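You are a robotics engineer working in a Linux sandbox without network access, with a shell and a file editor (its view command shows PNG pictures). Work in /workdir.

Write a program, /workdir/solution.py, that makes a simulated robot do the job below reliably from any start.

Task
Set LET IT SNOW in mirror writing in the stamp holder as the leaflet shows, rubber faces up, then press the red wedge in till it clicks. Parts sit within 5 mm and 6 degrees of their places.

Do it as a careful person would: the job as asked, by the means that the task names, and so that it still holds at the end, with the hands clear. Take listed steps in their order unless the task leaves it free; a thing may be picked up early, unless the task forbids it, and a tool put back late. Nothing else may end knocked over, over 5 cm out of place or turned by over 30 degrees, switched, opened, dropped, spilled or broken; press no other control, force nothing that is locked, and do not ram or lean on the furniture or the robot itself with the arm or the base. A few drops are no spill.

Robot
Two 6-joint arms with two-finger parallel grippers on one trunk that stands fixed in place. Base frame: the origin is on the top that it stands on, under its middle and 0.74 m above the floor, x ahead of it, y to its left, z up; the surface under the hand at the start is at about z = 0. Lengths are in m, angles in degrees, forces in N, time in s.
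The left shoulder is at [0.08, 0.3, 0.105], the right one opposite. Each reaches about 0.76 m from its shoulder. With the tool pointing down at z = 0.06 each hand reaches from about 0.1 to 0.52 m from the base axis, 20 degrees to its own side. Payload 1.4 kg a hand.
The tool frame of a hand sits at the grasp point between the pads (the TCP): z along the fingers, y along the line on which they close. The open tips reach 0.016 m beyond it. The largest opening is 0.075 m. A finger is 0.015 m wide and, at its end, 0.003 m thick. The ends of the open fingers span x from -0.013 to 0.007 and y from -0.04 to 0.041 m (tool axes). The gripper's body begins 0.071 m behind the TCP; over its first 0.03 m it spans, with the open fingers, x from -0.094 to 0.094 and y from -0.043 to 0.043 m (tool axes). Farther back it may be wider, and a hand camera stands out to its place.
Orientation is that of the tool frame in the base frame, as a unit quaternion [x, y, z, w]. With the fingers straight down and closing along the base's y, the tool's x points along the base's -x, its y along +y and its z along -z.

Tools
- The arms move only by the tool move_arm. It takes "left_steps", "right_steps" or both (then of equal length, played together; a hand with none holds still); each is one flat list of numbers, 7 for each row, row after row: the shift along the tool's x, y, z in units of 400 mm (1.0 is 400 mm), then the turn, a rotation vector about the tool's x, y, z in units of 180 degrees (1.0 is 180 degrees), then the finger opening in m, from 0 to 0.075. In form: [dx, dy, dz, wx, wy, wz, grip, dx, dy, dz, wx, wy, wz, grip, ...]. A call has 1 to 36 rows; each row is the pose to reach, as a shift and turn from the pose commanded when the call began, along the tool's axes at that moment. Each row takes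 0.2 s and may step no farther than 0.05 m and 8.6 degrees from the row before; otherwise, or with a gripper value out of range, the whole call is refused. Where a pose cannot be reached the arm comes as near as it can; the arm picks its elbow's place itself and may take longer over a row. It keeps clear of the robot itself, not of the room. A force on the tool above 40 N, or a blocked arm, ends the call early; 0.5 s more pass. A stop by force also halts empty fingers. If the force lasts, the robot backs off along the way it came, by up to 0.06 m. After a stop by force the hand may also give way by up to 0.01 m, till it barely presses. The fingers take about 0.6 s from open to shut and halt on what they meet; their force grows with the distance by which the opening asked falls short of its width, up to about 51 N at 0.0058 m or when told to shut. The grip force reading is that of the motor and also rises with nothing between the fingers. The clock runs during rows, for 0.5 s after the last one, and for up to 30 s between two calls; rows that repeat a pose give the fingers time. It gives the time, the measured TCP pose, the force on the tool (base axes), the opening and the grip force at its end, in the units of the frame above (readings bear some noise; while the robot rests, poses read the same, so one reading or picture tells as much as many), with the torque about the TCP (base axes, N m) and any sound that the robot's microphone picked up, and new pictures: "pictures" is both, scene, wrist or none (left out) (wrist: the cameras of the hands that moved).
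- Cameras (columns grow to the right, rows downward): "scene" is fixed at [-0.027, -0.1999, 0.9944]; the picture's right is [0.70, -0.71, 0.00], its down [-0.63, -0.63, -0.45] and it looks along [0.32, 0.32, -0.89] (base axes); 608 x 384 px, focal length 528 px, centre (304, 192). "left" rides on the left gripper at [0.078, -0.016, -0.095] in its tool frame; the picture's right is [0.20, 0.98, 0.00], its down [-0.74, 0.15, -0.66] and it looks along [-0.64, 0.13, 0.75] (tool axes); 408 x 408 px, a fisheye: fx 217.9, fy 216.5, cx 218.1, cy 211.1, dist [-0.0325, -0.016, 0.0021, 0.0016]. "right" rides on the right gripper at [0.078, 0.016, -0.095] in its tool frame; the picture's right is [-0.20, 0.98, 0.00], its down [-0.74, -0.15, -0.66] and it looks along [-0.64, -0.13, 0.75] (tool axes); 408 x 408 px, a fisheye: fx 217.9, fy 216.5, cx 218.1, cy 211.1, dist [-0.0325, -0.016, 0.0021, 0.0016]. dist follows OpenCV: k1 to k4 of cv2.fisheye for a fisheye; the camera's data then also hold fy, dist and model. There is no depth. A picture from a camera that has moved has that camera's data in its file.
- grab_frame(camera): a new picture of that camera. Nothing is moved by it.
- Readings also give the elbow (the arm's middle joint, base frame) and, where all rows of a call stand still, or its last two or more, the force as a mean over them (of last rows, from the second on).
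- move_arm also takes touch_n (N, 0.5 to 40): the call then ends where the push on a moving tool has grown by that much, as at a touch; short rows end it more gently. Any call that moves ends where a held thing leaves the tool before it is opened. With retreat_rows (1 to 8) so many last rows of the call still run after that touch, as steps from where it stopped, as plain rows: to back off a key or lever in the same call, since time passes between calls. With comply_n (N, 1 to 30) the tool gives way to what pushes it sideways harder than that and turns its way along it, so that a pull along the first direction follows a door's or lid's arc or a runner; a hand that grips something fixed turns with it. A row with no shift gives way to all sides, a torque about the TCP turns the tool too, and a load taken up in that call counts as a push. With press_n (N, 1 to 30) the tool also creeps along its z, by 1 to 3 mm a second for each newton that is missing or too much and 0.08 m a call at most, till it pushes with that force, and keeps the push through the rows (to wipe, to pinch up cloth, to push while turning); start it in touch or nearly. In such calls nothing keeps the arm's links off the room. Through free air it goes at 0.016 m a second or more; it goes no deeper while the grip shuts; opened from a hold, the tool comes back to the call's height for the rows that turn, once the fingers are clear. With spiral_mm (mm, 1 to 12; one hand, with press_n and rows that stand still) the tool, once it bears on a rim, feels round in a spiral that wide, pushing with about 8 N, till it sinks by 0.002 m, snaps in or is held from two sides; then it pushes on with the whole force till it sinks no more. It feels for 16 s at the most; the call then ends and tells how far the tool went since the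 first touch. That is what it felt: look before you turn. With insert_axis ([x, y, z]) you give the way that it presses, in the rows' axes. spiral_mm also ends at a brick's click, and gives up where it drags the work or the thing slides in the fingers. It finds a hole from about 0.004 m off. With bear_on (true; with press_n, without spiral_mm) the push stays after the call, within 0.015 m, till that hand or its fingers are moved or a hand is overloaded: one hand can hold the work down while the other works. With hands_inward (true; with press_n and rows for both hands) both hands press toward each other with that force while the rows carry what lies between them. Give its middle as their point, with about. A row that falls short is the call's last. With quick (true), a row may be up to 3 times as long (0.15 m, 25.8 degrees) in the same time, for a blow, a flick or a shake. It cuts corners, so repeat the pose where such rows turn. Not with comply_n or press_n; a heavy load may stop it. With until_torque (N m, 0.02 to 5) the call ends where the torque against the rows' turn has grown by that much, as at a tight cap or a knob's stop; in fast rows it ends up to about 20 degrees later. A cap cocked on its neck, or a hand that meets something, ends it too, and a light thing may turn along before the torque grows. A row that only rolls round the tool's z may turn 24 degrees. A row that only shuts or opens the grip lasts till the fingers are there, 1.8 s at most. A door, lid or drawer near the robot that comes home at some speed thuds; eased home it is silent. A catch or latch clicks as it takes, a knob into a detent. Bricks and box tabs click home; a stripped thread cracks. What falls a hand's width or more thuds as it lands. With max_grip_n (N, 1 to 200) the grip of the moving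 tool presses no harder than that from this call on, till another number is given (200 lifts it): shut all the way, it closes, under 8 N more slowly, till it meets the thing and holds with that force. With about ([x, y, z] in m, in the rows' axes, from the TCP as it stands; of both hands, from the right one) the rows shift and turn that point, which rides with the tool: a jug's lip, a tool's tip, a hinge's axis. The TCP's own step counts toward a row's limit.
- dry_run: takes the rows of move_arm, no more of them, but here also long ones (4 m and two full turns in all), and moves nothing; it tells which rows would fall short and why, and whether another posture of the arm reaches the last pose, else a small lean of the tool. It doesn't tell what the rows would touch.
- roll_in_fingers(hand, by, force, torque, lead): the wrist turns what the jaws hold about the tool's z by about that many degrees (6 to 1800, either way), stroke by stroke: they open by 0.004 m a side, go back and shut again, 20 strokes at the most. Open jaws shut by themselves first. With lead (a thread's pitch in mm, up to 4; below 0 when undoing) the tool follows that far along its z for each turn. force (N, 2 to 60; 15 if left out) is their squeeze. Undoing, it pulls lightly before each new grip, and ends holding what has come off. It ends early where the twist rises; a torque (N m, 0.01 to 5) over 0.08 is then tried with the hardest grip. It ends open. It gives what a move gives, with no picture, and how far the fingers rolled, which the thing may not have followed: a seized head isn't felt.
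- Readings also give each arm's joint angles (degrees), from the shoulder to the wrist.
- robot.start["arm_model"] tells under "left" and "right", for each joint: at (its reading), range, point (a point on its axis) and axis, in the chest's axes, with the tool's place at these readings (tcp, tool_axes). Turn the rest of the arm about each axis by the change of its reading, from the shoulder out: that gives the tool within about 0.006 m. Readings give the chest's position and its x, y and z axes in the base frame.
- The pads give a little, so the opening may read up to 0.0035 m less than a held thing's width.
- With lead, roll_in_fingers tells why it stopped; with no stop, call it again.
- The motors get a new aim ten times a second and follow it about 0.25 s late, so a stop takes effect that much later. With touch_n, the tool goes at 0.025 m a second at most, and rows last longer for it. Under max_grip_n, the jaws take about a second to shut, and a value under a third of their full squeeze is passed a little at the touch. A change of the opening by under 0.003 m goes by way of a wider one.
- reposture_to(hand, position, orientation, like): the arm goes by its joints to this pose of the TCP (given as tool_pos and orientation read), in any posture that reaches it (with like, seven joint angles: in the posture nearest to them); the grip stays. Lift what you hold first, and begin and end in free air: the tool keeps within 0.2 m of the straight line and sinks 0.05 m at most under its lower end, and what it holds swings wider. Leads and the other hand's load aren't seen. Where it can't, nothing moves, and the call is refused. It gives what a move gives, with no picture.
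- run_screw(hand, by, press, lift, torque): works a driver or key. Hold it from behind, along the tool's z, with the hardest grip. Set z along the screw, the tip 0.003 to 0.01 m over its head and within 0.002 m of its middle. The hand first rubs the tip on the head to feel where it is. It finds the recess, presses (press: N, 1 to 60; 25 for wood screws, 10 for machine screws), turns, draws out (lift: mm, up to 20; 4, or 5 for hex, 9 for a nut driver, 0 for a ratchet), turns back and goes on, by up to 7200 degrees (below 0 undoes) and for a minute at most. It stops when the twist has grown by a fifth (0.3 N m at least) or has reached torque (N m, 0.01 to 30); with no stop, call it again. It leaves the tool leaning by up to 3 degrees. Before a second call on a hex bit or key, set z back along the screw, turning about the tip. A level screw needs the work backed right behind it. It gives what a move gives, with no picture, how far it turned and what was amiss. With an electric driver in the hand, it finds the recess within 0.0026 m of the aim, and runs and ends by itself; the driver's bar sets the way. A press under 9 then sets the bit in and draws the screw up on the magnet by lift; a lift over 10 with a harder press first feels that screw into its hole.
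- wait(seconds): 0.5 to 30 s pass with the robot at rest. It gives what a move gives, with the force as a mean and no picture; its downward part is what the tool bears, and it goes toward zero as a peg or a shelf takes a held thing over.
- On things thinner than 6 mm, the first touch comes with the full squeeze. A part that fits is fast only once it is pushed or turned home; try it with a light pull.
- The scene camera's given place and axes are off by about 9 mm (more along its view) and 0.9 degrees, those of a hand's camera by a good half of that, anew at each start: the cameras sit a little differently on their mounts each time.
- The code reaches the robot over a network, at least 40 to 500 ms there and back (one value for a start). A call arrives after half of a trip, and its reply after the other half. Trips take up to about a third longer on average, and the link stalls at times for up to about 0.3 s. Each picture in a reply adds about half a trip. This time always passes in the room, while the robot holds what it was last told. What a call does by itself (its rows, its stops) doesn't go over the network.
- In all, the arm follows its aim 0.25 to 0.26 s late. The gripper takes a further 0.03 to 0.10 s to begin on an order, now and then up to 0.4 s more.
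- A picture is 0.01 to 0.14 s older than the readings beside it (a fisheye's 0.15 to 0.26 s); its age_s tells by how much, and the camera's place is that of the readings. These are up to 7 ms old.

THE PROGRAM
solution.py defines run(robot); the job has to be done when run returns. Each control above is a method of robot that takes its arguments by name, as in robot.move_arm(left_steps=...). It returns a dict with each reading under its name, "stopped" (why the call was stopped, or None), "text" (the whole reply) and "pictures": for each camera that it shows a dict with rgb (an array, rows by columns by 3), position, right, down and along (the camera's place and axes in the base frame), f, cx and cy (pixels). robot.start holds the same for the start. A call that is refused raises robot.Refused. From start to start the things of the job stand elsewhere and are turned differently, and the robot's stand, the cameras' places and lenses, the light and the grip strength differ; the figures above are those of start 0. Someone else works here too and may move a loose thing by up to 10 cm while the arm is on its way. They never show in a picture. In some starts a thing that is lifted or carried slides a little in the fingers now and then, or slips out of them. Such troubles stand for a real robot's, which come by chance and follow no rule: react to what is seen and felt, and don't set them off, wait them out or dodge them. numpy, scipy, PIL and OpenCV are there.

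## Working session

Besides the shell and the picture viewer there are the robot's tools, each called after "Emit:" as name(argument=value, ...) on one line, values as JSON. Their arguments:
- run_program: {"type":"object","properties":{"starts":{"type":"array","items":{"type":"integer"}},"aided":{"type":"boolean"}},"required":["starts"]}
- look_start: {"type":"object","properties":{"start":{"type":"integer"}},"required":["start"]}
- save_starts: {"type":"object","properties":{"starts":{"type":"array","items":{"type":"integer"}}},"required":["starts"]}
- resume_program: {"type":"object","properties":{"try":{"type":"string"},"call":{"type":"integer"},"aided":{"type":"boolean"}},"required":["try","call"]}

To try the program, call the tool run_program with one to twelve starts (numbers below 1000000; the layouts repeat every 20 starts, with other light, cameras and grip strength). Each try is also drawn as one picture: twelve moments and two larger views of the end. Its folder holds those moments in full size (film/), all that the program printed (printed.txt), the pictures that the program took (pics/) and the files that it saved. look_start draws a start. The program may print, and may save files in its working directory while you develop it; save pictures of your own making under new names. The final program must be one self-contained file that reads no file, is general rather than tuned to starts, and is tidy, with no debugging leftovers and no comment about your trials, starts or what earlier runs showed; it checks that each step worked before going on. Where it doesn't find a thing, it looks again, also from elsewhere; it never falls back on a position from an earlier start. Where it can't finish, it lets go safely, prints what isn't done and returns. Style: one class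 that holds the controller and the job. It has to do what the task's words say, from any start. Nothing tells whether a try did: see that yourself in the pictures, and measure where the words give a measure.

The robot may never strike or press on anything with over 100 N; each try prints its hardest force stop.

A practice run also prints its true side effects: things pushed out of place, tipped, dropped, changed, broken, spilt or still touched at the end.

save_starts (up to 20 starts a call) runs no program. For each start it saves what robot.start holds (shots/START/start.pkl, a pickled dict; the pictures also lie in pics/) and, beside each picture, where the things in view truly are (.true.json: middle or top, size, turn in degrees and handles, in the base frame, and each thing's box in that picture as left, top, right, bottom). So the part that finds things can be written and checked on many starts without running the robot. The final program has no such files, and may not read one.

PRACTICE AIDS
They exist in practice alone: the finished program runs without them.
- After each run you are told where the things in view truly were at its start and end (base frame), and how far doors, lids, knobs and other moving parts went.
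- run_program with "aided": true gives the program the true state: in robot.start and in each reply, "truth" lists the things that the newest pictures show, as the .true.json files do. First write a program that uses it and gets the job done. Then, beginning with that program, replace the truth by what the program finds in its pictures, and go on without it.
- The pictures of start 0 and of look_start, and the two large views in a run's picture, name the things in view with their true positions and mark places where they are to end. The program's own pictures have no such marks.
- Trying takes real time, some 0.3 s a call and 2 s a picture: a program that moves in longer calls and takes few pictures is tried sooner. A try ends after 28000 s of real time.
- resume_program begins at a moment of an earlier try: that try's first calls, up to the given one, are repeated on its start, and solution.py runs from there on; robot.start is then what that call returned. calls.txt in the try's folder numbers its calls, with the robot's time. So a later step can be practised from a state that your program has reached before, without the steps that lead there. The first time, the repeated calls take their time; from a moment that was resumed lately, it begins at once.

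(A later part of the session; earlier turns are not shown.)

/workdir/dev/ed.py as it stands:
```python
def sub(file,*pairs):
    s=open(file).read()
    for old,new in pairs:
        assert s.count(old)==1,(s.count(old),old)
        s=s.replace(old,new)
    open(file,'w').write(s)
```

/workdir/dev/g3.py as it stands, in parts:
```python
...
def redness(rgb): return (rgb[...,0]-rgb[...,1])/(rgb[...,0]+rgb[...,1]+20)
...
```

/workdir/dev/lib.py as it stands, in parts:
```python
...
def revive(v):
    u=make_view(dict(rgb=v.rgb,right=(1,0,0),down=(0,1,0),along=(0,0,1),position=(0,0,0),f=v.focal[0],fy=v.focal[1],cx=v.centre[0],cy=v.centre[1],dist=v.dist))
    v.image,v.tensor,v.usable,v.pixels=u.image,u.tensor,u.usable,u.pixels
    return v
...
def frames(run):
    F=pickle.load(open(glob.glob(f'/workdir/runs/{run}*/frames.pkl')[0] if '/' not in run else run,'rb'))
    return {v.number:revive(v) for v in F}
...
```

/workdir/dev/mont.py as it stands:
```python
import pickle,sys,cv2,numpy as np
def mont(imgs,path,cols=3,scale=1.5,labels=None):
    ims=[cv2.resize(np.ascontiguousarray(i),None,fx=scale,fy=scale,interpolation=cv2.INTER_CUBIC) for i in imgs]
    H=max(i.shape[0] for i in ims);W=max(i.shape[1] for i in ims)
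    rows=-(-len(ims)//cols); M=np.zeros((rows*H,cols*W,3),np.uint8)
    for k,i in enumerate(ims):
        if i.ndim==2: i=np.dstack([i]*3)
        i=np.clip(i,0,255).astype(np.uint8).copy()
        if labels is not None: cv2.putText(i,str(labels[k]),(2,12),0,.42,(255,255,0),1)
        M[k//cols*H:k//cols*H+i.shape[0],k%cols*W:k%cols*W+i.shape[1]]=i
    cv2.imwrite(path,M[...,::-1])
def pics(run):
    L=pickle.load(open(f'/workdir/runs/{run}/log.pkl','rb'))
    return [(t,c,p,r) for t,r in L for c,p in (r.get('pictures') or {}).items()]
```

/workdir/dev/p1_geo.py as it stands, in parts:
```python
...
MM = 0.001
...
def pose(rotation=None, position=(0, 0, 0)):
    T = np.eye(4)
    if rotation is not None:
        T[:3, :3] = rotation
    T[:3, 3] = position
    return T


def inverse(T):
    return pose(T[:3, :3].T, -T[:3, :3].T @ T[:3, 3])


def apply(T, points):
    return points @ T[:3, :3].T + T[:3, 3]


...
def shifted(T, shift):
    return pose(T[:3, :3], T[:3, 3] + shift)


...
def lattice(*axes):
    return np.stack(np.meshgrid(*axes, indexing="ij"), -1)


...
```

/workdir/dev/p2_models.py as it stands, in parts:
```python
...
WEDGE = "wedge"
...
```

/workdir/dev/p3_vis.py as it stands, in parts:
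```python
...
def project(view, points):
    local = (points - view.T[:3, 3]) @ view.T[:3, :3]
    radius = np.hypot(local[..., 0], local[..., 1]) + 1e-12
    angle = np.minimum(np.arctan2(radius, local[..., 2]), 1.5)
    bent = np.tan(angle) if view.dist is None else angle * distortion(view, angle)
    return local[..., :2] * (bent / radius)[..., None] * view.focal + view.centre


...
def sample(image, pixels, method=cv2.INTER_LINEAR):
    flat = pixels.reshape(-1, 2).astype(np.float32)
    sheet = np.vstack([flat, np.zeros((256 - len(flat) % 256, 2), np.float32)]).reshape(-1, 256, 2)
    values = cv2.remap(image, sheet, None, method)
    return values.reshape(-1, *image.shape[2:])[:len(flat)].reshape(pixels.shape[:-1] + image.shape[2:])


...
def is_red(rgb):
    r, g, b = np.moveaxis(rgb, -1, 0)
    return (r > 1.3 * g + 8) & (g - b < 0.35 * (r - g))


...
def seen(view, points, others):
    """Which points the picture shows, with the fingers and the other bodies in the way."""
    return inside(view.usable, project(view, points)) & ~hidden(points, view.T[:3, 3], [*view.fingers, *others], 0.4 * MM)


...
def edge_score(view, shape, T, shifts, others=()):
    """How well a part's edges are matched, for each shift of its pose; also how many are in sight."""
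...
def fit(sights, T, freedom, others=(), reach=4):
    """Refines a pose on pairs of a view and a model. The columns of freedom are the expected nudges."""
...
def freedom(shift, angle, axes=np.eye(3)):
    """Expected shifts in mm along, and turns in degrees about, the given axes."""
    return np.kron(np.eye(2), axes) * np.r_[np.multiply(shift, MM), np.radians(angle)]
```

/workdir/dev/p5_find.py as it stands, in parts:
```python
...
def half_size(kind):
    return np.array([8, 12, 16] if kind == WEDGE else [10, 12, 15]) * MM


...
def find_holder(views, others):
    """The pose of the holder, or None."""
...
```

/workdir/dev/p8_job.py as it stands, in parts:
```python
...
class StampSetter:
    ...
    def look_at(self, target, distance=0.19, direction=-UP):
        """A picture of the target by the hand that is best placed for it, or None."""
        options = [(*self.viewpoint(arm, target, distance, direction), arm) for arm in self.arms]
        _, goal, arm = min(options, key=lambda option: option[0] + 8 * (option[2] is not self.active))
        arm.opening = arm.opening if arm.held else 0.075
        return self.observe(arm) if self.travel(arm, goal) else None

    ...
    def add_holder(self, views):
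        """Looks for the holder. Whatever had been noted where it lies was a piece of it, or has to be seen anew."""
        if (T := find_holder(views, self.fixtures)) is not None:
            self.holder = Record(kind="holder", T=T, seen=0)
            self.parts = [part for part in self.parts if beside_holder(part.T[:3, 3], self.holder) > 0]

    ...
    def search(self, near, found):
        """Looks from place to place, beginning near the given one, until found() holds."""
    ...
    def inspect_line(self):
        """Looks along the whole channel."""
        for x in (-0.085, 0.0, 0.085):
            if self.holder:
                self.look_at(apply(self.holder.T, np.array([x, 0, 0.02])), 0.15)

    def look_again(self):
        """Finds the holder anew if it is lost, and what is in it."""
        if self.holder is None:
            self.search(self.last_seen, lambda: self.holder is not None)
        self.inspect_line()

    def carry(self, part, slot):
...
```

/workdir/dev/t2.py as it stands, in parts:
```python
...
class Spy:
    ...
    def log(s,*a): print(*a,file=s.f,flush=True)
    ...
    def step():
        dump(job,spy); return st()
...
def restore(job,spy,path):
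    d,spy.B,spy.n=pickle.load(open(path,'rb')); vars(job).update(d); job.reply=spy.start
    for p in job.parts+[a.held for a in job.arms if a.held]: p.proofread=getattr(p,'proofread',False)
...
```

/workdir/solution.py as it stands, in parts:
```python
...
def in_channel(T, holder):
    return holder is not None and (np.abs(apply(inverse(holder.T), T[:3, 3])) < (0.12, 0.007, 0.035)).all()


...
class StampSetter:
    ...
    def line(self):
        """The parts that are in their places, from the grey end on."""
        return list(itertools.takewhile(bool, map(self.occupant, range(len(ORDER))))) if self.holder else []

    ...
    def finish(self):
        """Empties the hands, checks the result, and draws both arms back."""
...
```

```bash
cd /workdir/dev; grep -n "^def " p5_find.py | tr '\n' ';' | cut -c1-1500; echo; sed -n '/^def holder_yaws/,/^def find_leaflet/p' p5_find.py | head -90
```

```text
11:def centred(rows):;19:def half_size(kind):;23:def in_channel(T, holder):;27:def beside_holder(points, holder):;32:def resting(kind, T, holder):;43:def leans(part, holder):;48:def merit(found):;52:def fit_flat(views, kind, T, others, holder):;57:def fit_free(views, kind, T, others, shift, angle):;62:def allow_lean(views, flat, T, others, holder):;74:def proofread(view, found, others):;85:def colour_share(views, kind, T, others):;97:def overhead(view, z, others, reach=0.2):;107:def summits(values, spacing, least):;117:def find_letters(view, others, holder):;150:def is_stamp(found):;154:def without_rim(view):;164:def odd_spots(views, others, red):;186:def best_views(views, point, others, count):;191:def find_block(views, kind, spot, others, holder):;210:def stray_rays(view, kind, others, holder):;222:def find_stray(views, kind, others, holder):;239:def covered(view, half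, T, shifts):;246:def find_leaning(views, kind, spot, others, holder):;280:def pad_cue(views, T, others):;294:def toe_cue(views, T, others):;300:def orient(views, block, others, holder):;322:def find_load(view, kind, expected, hand, others):;346:def find_leaflet(views):;358:def end_in_place(views, T, others):;365:def holder_yaws(views, spot, others):;383:def fit_holder(views, spot, yaw, others):;399:def find_holder(views, others):;411:def levelled(T):;

def holder_yaws(views, spot, others):
    """The likeliest few directions of a holder whose red stop is at the spot, by the lengthwise edges."""
    strip = lattice(np.arange(-240, -10, 8), np.arange(-30, 31, 1.5), [6]).reshape(-1, 3) * MM
    yaws, lengthwise = np.arange(0, 360, 3), np.zeros(120)
    for i, R in enumerate(turn("z", yaws[:, None])):
        for view in best_views(views, spot - 0.09 * R[:, 0], others, 2):
            pixels, normals = edge_pixels(view, spot + strip @ R.T, R[:, 0])
            along_it, across_it = [np.tanh(edge_strength(view, pixels, n) / 0.1)
                                   for n in (normals, normals[:, ::-1] * (1, -1))]
            votes = (along_it - across_it) * inside(view.usable, pixels) * ~is_blue(sample(view.image, pixels))
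            lengthwise[i] = max(lengthwise[i], votes.mean())
    for _ in range(4):
        if lengthwise.max() > 0.1:
            yaw = yaws[lengthwise.argmax()]
            lengthwise[np.abs((yaws - yaw + 180) % 360 - 180) < 8] = 0
            yield yaw


def fit_holder(views, spot, yaw, others):
    """The best fit of a holder that has its red stop near the spot and points about that way."""
    shape, way = MODELS["holder"], turn("z", yaw)[:, 0]
    views = list({id(view): view for d in (0.0, 0.09, 0.16, 0.25)
                  for view in best_views(views, spot - d * way, others, 2)}.values())
    shifts = lattice(np.arange(-12, 13, 3), np.arange(-16, 17, 2), (-8, -4, 0)).reshape(-1, 3) * MM
    trials = []
    for swing, roll in itertools.product(np.arange(-4.5, 5, 1.5), (-6, 0, 6)):
        T = pose(turn("ZX", (yaw + swing, roll)), spot) @ pose(None, (-0.128, 0, 0))
        score = sum(edge_score(view, shape, T, shifts @ T[:3, :3].T, others)[0] for view in views)
        trials.append((score.max(), T @ pose(None, shifts[score.argmax()])))
    sights = [(view, shape) for view in views]
    starts = sorted(trials, key=lambda trial: -trial[0])[:5]
    return max((fit(sights, T, freedom((5, 5, 4), (4, 4, 3)), others) for _, T in starts), key=merit)


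def find_holder(views, others):
    """The pose of the holder, or None."""
    spots = [np.r_[spot[:2], 0.021] for spot in odd_spots(views, others, red=True)]
    best = Record(T=None, edges=0.38)
    for found in (fit_holder(views, spot, yaw, others) for spot in spots for yaw in holder_yaws(views, spot, others)):
        if found.edges > best.edges and found.count > 230 and end_in_place(views, found.T, others):
            best = Record(T=levelled(found.T), edges=found.edges)
        if best.edges > 0.5:
            break
    return best.T


def levelled(T):
    """The holder's pose, laid flat on the board if it is all but that."""
    corners = apply(T, mirrored([0.135, 0.029, 0]))
    flat = pose(turn("z", heading(T[:, 0])), (*T[:2, 3], BOARD_TOP + 0.012))
    return flat if np.abs(corners[:, 2] - flat[2, 3]).max() < 1.7 * MM else T
```

```bash
cd /workdir/dev; sed -n '/^def odd_spots/,/^def best_views/p;/^def end_in_place/,/^def holder_yaws/p;/^def merit/,/^def fit_flat/p' p5_find.py; sed -n '/^def edge_score/,/^def fit/p' p3_vis.py | head -40; sed -n '/^def fit(/,/^$/p' p3_vis.py; grep -n -A8 '"holder"' p2_models.py | head -30; sed -n '/^def frames/,/^def /p' lib.py
```

```text
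def merit(found):
    return found.edges + found.match


def fit_flat(views, kind, T, others, holder):
def odd_spots(views, others, red):
    """Places where the pictures show something red, or else something that is not the bare board or table."""
    bins = np.arange(-0.46, 0.46, 2 * MM)
    evidence = np.zeros((len(bins) - 1,) * 2, np.float32)
    for view in map(without_rim, views):
        directions = rays(view, view.pixels[::2, ::2])
        colour, tensor = view.image[::2, ::2], view.tensor[::2, ::2]
        below = on_plane(view.T, directions, 0.005)
        if red:
            odd = is_red(colour)
        else:
            sharp = tensor[..., 0] + tensor[..., 2] > 0.04 ** 2
            odd = (sharp | (beyond_board(below) < -3 * MM)) & ~is_blue(colour) & ~is_red(colour) & (colour.mean(2) > 50)
        odd &= (view.usable[::2, ::2] > 0) & (directions @ view.T[2, :3] < -0.5) & (beyond_board(below) < 0.12)
        directions = directions[odd][~hidden(below[odd], view.T[:3, 3], [*view.fingers, *others], 2.5 * MM)]
        points = on_plane(view.T, directions, 0.024 if red else 0.018)
        area = (2 * np.linalg.norm(points - view.T[:3, 3], axis=1) / view.focal[0] / MM) ** 2
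        tally = np.histogram2d(points[:, 0], points[:, 1], (bins, bins), weights=area / 4)[0]
        evidence += np.minimum(cv2.GaussianBlur(tally.astype(np.float32), (0, 0), 4), 0.5)
    return [np.array([bins[i] + MM, bins[j] + MM, 0.02]) for i, j in summits(evidence, 13, 0.06)]


def best_views(views, point, others, count):
def end_in_place(views, T, others):
    """Whether the red stop is where this pose of the holder has it, or None where it is out of sight."""
    points = apply(T, lattice((124, 128, 132), np.arange(-18, 19, 6), [12]).reshape(-1, 3) * MM)
    red = np.concatenate([is_red(sample(view.image, project(view, points)))[seen(view, points, others)] for view in views])
    return red.mean() > 0.55 if len(red) > 10 else None


def holder_yaws(views, spot, others):
def edge_score(view, shape, T, shifts, others=()):
    """How well a part's edges are matched, for each shift of its pose; also how many are in sight."""
    points = apply(T, shape.points)
    keep = facing(view, shape, T) & seen(view, points, others)
    _, normals = edge_pixels(view, points[keep], shape.tangents[keep] @ T[:3, :3].T)
    strength = edge_strength(view, project(view, points[keep] + shifts[:, None]), normals)
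    return np.tanh(strength / 0.08).sum(1), keep.sum()


def motion_rows(view, T, points, directions):
    """How far the points move along the given picture directions for a small nudge of T."""
    pixels = project(view, points)
    pull = np.stack([((project(view, points + 1e-5 * e) - pixels) * directions).sum(1) for e in np.eye(3)], 1) / 1e-5
    return np.c_[pull, np.cross(points - T[:3, 3], pull)]


def edge_terms(view, shape, T, keep, reach):
    """Rows, misses in pixels and weights of the edges found within reach of the model's."""
    points = apply(T, shape.points[keep])
    pixels, normals = edge_pixels(view, points, shape.tangents[keep] @ T[:3, :3].T)
    steps = np.arange(-reach - 1.0, reach + 1.1, 0.5)
    profile = edge_strength(view, pixels[:, None] + steps[:, None] * normals[:, None], normals[:, None], cv2.INTER_CUBIC)
    middle = profile[:, 1:-1]
    peaks = (middle >= profile[:, :-2]) & (middle > profile[:, 2:])
    merit = peaks * np.sqrt(middle) * np.exp(-0.5 * (steps[1:-1] / (0.7 * reach)) ** 2)
    k, i = merit.argmax(1) + 1, np.arange(len(points))
    a, b, c = profile[i, k - 1], profile[i, k], profile[i, k + 1]
    miss = steps[k] + 0.25 * np.clip((c - a) / np.maximum(2 * b - a - c, 1e-9), -1, 1)
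    weight = peaks.any(1) * np.clip((b - 0.015) / 0.06, 0, 1) / (1 + (miss / (0.5 * reach)) ** 2) ** 2
    return motion_rows(view, T, points, normals), miss, weight


def face_points(T):
    return apply(T, np.c_[FACE * MM, np.full(len(FACE), GLYPH_HEIGHT)])


def face_pattern(view, glyph, T):
    """The look of a letter's face from this camera, 0 for ink and 1 for the pad."""
    eye = apply(inverse(T), view.T[:3, 3]) - GLYPH_HEIGHT * UP
    slant = 0.6 * eye[:2] / max(eye[2], 0.3 * np.linalg.norm(eye))
def fit(sights, T, freedom, others=(), reach=4):
    """Refines a pose on pairs of a view and a model. The columns of freedom are the expected nudges."""
    amount, result = np.zeros(freedom.shape[1]), Record(T=T, edges=0.0, match=0.0, count=0)
    others = in_the_way(others, [view for view, _ in sights], T[:3, 3], np.abs(sights[0][1].points).max() * 1.7)
    for step, reach in enumerate(np.r_[np.geomspace(reach, 1.5, 4), 1.5, 1.5]):
        if step % 3 == 0:
            masks = [(facing(view, shape, T) & seen(view, apply(T, shape.points), others),
                      face_in_sight(view, T, others) & (shape.glyph is not None)) for view, shape in sights]
        terms, support, matches = [], [], []
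        for (view, shape), (edges, face) in zip(sights, masks):
            if edges.sum() > 3:
                terms.append(edge_terms(view, shape, T, edges, reach))
                support.append(terms[-1][2])
            if face.mean() > 0.6:
                rows, miss, match = face_terms(view, shape, T, face)
                terms.append((rows, miss, 3 * max(match, 0) ** 2 / (1 + (miss / 0.4) ** 2)))
                matches.append(match)
        if not support:
            return result
        rows, miss, weight = [np.concatenate(t) for t in zip(*terms)]
        rows = rows @ freedom
        change = np.linalg.solve(rows.T @ (rows * weight[:, None]) + np.eye(len(amount)), rows.T @ (weight * miss) - amount)
        amount += change
        T = nudge(T, freedom @ change)
    support = np.concatenate(support)
    return Record(T=T, edges=support.mean(), match=max(matches, default=0.0), count=len(support))

86:MODELS.update({None: stamp_model(None), WEDGE: wedge_model(), "holder": holder_model(), "leaflet": leaflet_model()})
87-
88-
89-def bodies_of(things):
90-    return [(body, thing.T) for thing in things if thing for body in MODELS[thing.kind].solids]
def frames(run):
    F=pickle.load(open(glob.glob(f'/workdir/runs/{run}*/frames.pkl')[0] if '/' not in run else run,'rb'))
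    return {v.number:revive(v) for v in F}
def annotate(v,scale=2,gamma=.75):
```

```bash
cd /workdir/dev; ls ../runs/046_start718/pics | head -20 | tr '\n' ' '; ls -t *.py | head -24 | tr '\n' ' '; echo; cat j3.py | head -40
```

```text
351_right.json 351_right.png 353_right.json 353_right.png 360_right.json 360_right.png 365_right.json 365_right.png 375_right.json 375_right.png 378_left.json 378_left.png 386_left.json 386_left.png 394_left.json 394_left.png 397_left.json 397_left.png 399_left.json 399_left.png m2.py p8_job.py e7.py final_046.py e6.py sol_044.py p7_plan.py e5.py k5.py k4.py k3.py k2.py k1.py m6.py t2.py p1_geo.py e4.py sol_039.py j3.py p5_find.py j2.py j1.py replay.py final_038.py 
from lib import *
import lib
src=open('p5_find.py').read().replace("            best = Record(T=levelled(found.T), edges=found.edges)\n","            best = Record(T=levelled(found.T), edges=found.edges); LAST[:]=[found.edges,found.count]\n").replace("        if best.edges > 0.5:","        N[0]+=1\n        if best.edges > 0.5:")
lib.LAST=[0,0]; lib.N=[0]; exec(src,vars(lib))
def test(name,V,H,fix):
    t=time.process_time(); lib.N[0]=0; T=lib.find_holder(V,fix)
    if T is None: return f'{name} NONE n{lib.N[0]}'
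    e=mmdeg(T,H); bad=np.abs(e[:3]).max()>2.2 or abs(e[5])>1
    return f'{name} {lib.LAST[0]:.2f}/{lib.LAST[1]} n{lib.N[0]} {time.process_time()-t:.0f}s'+(f' BAD{e.round(0)}' if bad else '')
if __name__=='__main__':
  if sys.argv[1]=='a':
    V,tr,fix=pickle.load(open('r5608.pkl','rb')); V=[revive(v) for v in V]; H=[T for k,T in tr if k=='holder'][0]
    print(test('survey',V[:8],H,fix)); print(' | '.join(test(str(i),V[i-3:i],H,fix) for i in range(11,58,2)))
  else:
    out=[]
    for run in sorted(glob.glob('/workdir/runs/03[23567]_start*')):
        if not os.path.exists(run+'/frames.pkl'): continue
        F=pickle.load(open(run+'/frames.pkl','rb'))[:8]; V=[revive(v) for v in F if v.located]
        st=min(glob.glob(run+'/state*.pkl'),key=lambda f:int(f.split('state')[-1][:-4])); d=pickle.load(open(st,'rb'))[0]
        for v in V: v.fingers=[(s,v.T@d['arms'][v.side=='right'].hand) for s in hand_model(v.width).solids]
        H=[t[1] for v in F for t in v.truth if t[0]=='holder'][-1]
        out.append(test(run.split('start')[-1]+('' if d['holder'] else '(old none)'),V,H,d['fixtures']))
    print(' | '.join(out))
```

```bash
cd /workdir/dev; cp p5_find.py p5_046.bak; sed -n '/^def holder_model/,/^def leaflet/p;/^def wedge_model/,/^$/p' p2_models.py | head -30; cat > e8.py <<'EOF'
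from ed import sub
sub('p5_find.py',
('''def end_in_place(views, T, others):
    """Whether the red stop is where this pose of the holder has it, or None where it is out of sight."""
    points = apply(T, lattice((124, 128, 132), np.arange(-18, 19, 6), [12]).reshape(-1, 3) * MM)
    red = np.concatenate([is_red(sample(view.image, project(view, points)))[seen(view, points, others)] for view in views])
    return red.mean() > 0.55 if len(red) > 10 else None
''','''def redness(views, T, x, z, others):
    """Which of the points in sight show red, on a patch across the holder at this x and z in mm."""
    points = apply(T, lattice((x - 4, x, x + 4), np.arange(-18, 19, 6), [z]).reshape(-1, 3) * MM)
    return np.concatenate([is_red(sample(view.image, project(view, points)))[seen(view, points, others)] for view in views])


def end_in_place(views, T, others):
    """Whether the red stop is where this pose of the holder has it, or None where it is out of sight."""
    red = redness(views, T, 128, 12, others)
    return red.mean() > 0.55 if len(red) > 10 else None
'''),
('''    return max((fit(sights, T, freedom((5, 5, 4), (4, 4, 3)), others) for _, T in starts), key=merit)
''','''    best = max((fit(sights, T, freedom((5, 5, 4), (4, 4, 3)), others) for _, T in starts), key=merit)
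    beyond = redness(views, best.T, 144, -10, [*others, *((solid, best.T) for solid in shape.solids)])
    if len(beyond) > 6 and beyond.mean() > 0.7:  # What was taken for the stop is the wedge before it.
        further = best.T @ pose(None, (2 * half_size(WEDGE)[0], 0, 0))
        return fit(sights, further, freedom((3, 2, 2), (2, 2, 1)), others)
    return best
'''))
EOF
PYTHONPATH=. python3 e8.py; cat > j4.py <<'EOF'
from lib import *
import lib
exec(open(sys.argv[1]).read(),vars(lib))
out=[]
for run in sorted(glob.glob('/workdir/runs/044_start*')+glob.glob('/workdir/runs/036_start*')):
    F=pickle.load(open(run+'/frames.pkl','rb')); H=[t[1] for v in F for t in v.truth if t[0]=='holder'][-1]
    st=max(glob.glob(run+'/state*.pkl'),key=lambda f:int(f.split('state')[-1][:-4])); d=pickle.load(open(st,'rb'))[0]
    V=[revive(v) for v in F[-4:]]; s=run.split('start')[-1]+':'
    for W in (V[-1:],V[:1],V[-3:]):
        T=lib.find_holder(W,d['fixtures'])
        if T is None: s+=' -'
        else:
            e=(inverse(H)@T)[:3,3]*1e3; s+=' ok' if np.abs(e).max()<3 else f' {e.round(0)}'
    out.append(s)
print(' | '.join(out))
EOF
(timeout 560 python3 j4.py p5_046.bak > a.txt 2>&1 &  timeout 560 python3 j4.py p5_find.py > b.txt 2>&1; wait); tail -3 a.txt; echo; tail -3 b.txt
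```

```text
def wedge_model(x=7.8, y=11.8, top=15.6, knee=-8.0, toe=5.0, foot=-15.6):
    side = [(x, y, top), (x, y, knee), (toe, y, foot)]
    lines = rim(x, y, top) + rim(toe, y, foot) + [side[:2], side[1:], rim(x, y, knee)[1]]
    return model([solid(mirrored(side))], mirrored(lines), 3)

def holder_model(x=134.9, y=28.8, foot=-9.8, deck=-0.4, rail=21.9, top=11.8, lip=13.7, stop=120.6):
    solids = [box((-x, x), (-y, y), (foot, deck))]
    for s in (1, -1):
        solids += [box((-x, x), (s * lip, s * rail), (deck, top)), box((s * stop, s * x), (-rail, rail), (deck, top))]
    lines = rim(x, y, foot) + rim(x, y, deck) + rim(x, rail, top) + rim(stop, lip, top) + rim(stop, lip - 2, deck)[1:]
    return model(solids, mirrored(lines), 5)


def hand_model(opening, tip=(6.0, 2.6, 16.0), knee=(6.6, 7.4, -11.2), root=(7.0, 20.0, -42.0), heel=(-7.0, 16.0),
               back=(-34.4, -24.0)):
    """The fingers in the tool frame."""
    inner = opening / MM / 2
    front = np.array([tip, knee, root]) + (0, inner, 0)
    back = [(heel[0], inner, heel[1]), (back[0], inner, back[1])]
    face = front * (1, 0, 1) + (0, inner, 0)
    lower = [*front[:2], *face[:2], back[0], (-6, inner + 1.6, 16), (-29, inner, -11), (-29, inner + 5, -11)]
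    upper = [*front[1:], face[1], (-29, inner, -11), (-29, inner + 5, -11),
             *lattice((-62, 8), (inner, inner + 23), (-56,)).reshape(-1, 3)]
    lines = [front[:2], front[1:], back, [front[0], face[0]]]
    sides = [(1, 1, 1), (1, -1, 1)]
    return model([solid(np.multiply(part, s)) for part in (lower, upper) for s in sides],
                 [np.multiply(lines, s) for s in sides], 2)


def leaflet_model():
300: ok [-2.  2.  4.] [ 4. -2. -3.] | 302: - [ 2.  4. -4.] ok | 305: ok [ 1.  4. -4.] ok | 309: - [-15.   0.   1.] ok | 314: [-15.   0.  -2.] [-17.   4.  -3.] ok | 317: - [-15.   4.  -2.] - | 702: [-12.  -0.   0.] [-16.   4.  -4.] ok | 705: - [-16.  10.  -9.] ok | 706: [-14.   1.   3.] [-15.   4.  -4.] ok | 710: [-14.  -0.   0.] [-20.   4.  -4.] ok | 711: - [ 2. -4. -5.] ok | 713: - [-12.   4.  -4.] ok | 715: [-9.  0. -1.] [-16.   3.  -3.] ok | 717: - [-15.   4.  -3.] ok | 718: ok [-46.   2.   0.] ok | 719: - ok ok

300: ok [-2.  2.  4.] [ 4. -2. -3.] | 302: - [-17.   4.  -3.] ok | 305: ok [ 1.  4. -4.] ok | 309: - ok ok | 314: ok [ 0.  4. -4.] ok | 317: - [ 2.  4. -2.] - | 702: [4. 0. 0.] [ 2.  4. -4.] ok | 705: - [  1.  10. -10.] ok | 706: ok [ 2.  5. -5.] ok | 710: ok [-14.   4.  -4.] ok | 711: - [ 2. -4. -5.] ok | 713: - [ 2.  4. -4.] ok | 715: [ 5.  0. -1.] [ 0.  4. -4.] ok | 717: - [-11.   4.  -4.] ok | 718: [4. 0. 0.] [-45.   0. -12.] [7. 0. 0.] | 719: - ok ok
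```

```bash
cd /workdir/dev; cat > e9.py <<'EOF'
from ed import sub
sub('p5_find.py',
('''        further = best.T @ pose(None, (2 * half_size(WEDGE)[0], 0, 0))
        return fit(sights, further, freedom((3, 2, 2), (2, 2, 1)), others)
''','''        slides = np.outer(np.arange(6, 22, 1.0) * MM, best.T[:3, 0])
        score = sum(edge_score(view, shape, best.T, slides, others)[0] for view in views)
        return fit(sights, shifted(best.T, slides[score.argmax()]), freedom((3, 2, 2), (2, 2, 1)), others)
'''))
sub('p8_job.py',
('''        """Looks along the whole channel."""
        for x in (-0.085, 0.0, 0.085):
            if self.holder:
                self.look_at(apply(self.holder.T, np.array([x, 0, 0.02])), 0.15)
''','''        """Looks along the whole channel, and gives the pictures."""
        spots = apply(self.holder.T, np.array([(x, 0, 0.02) for x in (-0.085, 0.0, 0.085)])) if self.holder else []
        return [view for spot in spots if (view := self.look_at(spot, 0.15))]
'''),
('''        """Finds the holder anew if it is lost, and what is in it."""
        if self.holder is None:
            self.search(self.last_seen, lambda: self.holder is not None)
        self.inspect_line()
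''','''        """Measures the holder anew, after a search if it is lost, and then what is in it."""
        if self.holder is None:
            self.search(self.last_seen, lambda: self.holder is not None)
        self.add_holder(self.inspect_line())
        self.inspect_line()
'''))
EOF
PYTHONPATH=. python3 e9.py; timeout 560 python3 j4.py p5_find.py 2>&1 | tail -3 & timeout 560 python3 j3.py b 2>&1 | tail -2 | tr '|' '\n' | grep -c "^ *[0-9]"; wait
```

```text
300: ok [-2.  2.  4.] [ 4. -2. -3.] | 302: - [-12.   4.  -3.] ok | 305: ok [ 1.  4. -4.] ok | 309: - ok ok | 314: ok [ 0.  4. -4.] ok | 317: - [ 2.  4. -2.] - | 702: ok [ 2.  4. -4.] ok | 705: - [  1.  10. -10.] ok | 706: [-1.  1.  4.] [ 2.  5. -5.] ok | 710: ok [-20.   4.  -4.] ok | 711: - [ 2. -4. -5.] ok | 713: - [ 2.  4. -4.] ok | 715: ok [ 0.  4. -4.] ok | 717: - [-12.   4.  -4.] ok | 718: ok [-48.   0. -12.] ok | 719: - ok ok
32
```

```bash
cd /workdir/dev; timeout 560 python3 j3.py b 2>&1 | tail -2 | tr '|' '\n' | awk '/BAD|NONE|Error/{print} END{print NR" cases"}'; cat > m2.py <<'EOF'
def dev_main(job,spy):
    restore(job,spy,'/workdir/runs/044_start718/state267.pkl')
    def wipe():
        spy.log('WIPE'); job.last_seen=apply(job.holder.T,np.array([.11,0,.02])); job.parts=[p for p in job.parts if not in_channel(p.T,job.holder)]; job.holder=None
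    wipe(); once=True
    for _ in range(40):
        if job.locked: break
        if once and len(job.line())==12: wipe(); once=False
        job.step()
    wipe()
    job.finish()
EOF
cat p[0-9]_*.py t2.py m2.py > ../solution.py
```

```text
32 cases
```

Emit:
resume_program(try="044_start718", call=267, aided=true)

```text
start 718: the program ran to its end; ended at 827 s after 110 calls; force stops 0; side effects: none; picture: runs/047_start718/film.png
truly, at the start (base frame, m): stamp holder middle [0.257, 0.232, 0.021], turned -89.0 degrees; letter w stamp middle [0.249, 0.06, 0.024], turned 7.0 degrees; letter o stamp middle [0.288, 0.427, 0.024], turned 46.0 degrees; letter n stamp middle [0.455, 0.43, 0.024], turned 152.0 degrees; letter s stamp middle [0.187, -0.037, 0.024], turned -143.0 degrees; snowflake stamp middle [0.317, 0.298, 0.024], turned 0.0 degrees; letter t stamp middle [0.397, 0.28, 0.024], turned -164.0 degrees; letter i stamp middle [0.446, 0.174, 0.024], turned 153.0 degrees; snowflake stamp middle [0.313, 0.352, 0.024], turned -39.0 degrees; letter t stamp middle [0.342, 0.017, 0.024], turned 48.0 degrees; letter e stamp middle [0.228, 0.431, 0.024], turned -97.0 degrees; letter l stamp middle [0.279, -0.022, 0.024], turned 103.0 degrees; locking wedge middle [0.461, -0.023, 0.025], turned -127.0 degrees; letter a stamp middle [0.342, 0.233, 0.024], turned -89.0 degrees; blue project board middle [0.317, 0.233, 0.009], turned -89.0 degrees; letter h stamp middle [0.409, 0.445, 0.024], turned -89.0 degrees
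truly, at the end (base frame, m): stamp holder middle [0.257, 0.232, 0.021], turned -89.0 degrees; letter w stamp middle [0.256, 0.342, 0.036], turned -89.0 degrees; letter o stamp middle [0.256, 0.322, 0.036], turned -89.0 degrees; letter n stamp middle [0.256, 0.302, 0.036], turned -89.0 degrees; letter s stamp middle [0.256, 0.282, 0.036], turned -89.0 degrees; snowflake stamp middle [0.257, 0.262, 0.036], turned -89.0 degrees; letter t stamp middle [0.257, 0.242, 0.036], turned -89.0 degrees; letter i stamp middle [0.257, 0.222, 0.036], turned 91.0 degrees; snowflake stamp middle [0.258, 0.202, 0.036], turned -89.0 degrees; letter t stamp middle [0.258, 0.182, 0.036], turned -89.0 degrees; letter e stamp middle [0.258, 0.162, 0.036], turned -89.0 degrees; letter l stamp middle [0.259, 0.142, 0.036], turned -89.0 degrees; locking wedge middle [0.259, 0.121, 0.037], turned -89.0 degrees; letter h stamp middle [0.409, 0.445, 0.024], turned -89.0 degrees; letter a stamp middle [0.342, 0.234, 0.024], turned -89.0 degrees; blue project board middle [0.317, 0.233, 0.009], turned -89.0 degrees
Done: the line is set and the wedge has clicked.
t 826.5 calls 377 pics 89 cpu 68
```

```bash
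cd /workdir/dev; grep "WIPE\|^ *pick\|^ *press\|sound\|^ *search" ../runs/047_start718/log.txt | sed 's/  */ /g' | cut -c1-70; cat p[0-9]_*.py z_run.py > ../solution.py; cp ../solution.py final_048.py; python3 -m py_compile ../solution.py && echo compiled; grep -n "open(\|pickle\|truth" ../solution.py; awk 'length>130' ../solution.py | wc -l; tail -9 ../solution.py
```

```text
WIPE
 search [109.9 -60. 41. ] <function StampSetter.look_aga
 pick L@[182.9 -99.7 24. ]/59/up1.00 move(left c1.29 w24 slot10 to[ 90
 pick wedge@[257.9 139.8 25.1]/142/up1.00 move(right c1.58 w24 slot11 
 #348 t751.4 r rows2 F[1. 4. 4.] w23.1 g49 sound snap
 press wedge@[109.9 -59. 37. ]/-2/up1.00
WIPE
 search [110.2 -60. 41. ] <function StampSetter.look_aga
compiled
0
            print("Done: the line is set and the wedge has clicked.")


def run(robot):
    job = StampSetter(robot)
    try:
        job.work()
    finally:
        job.finish()
```

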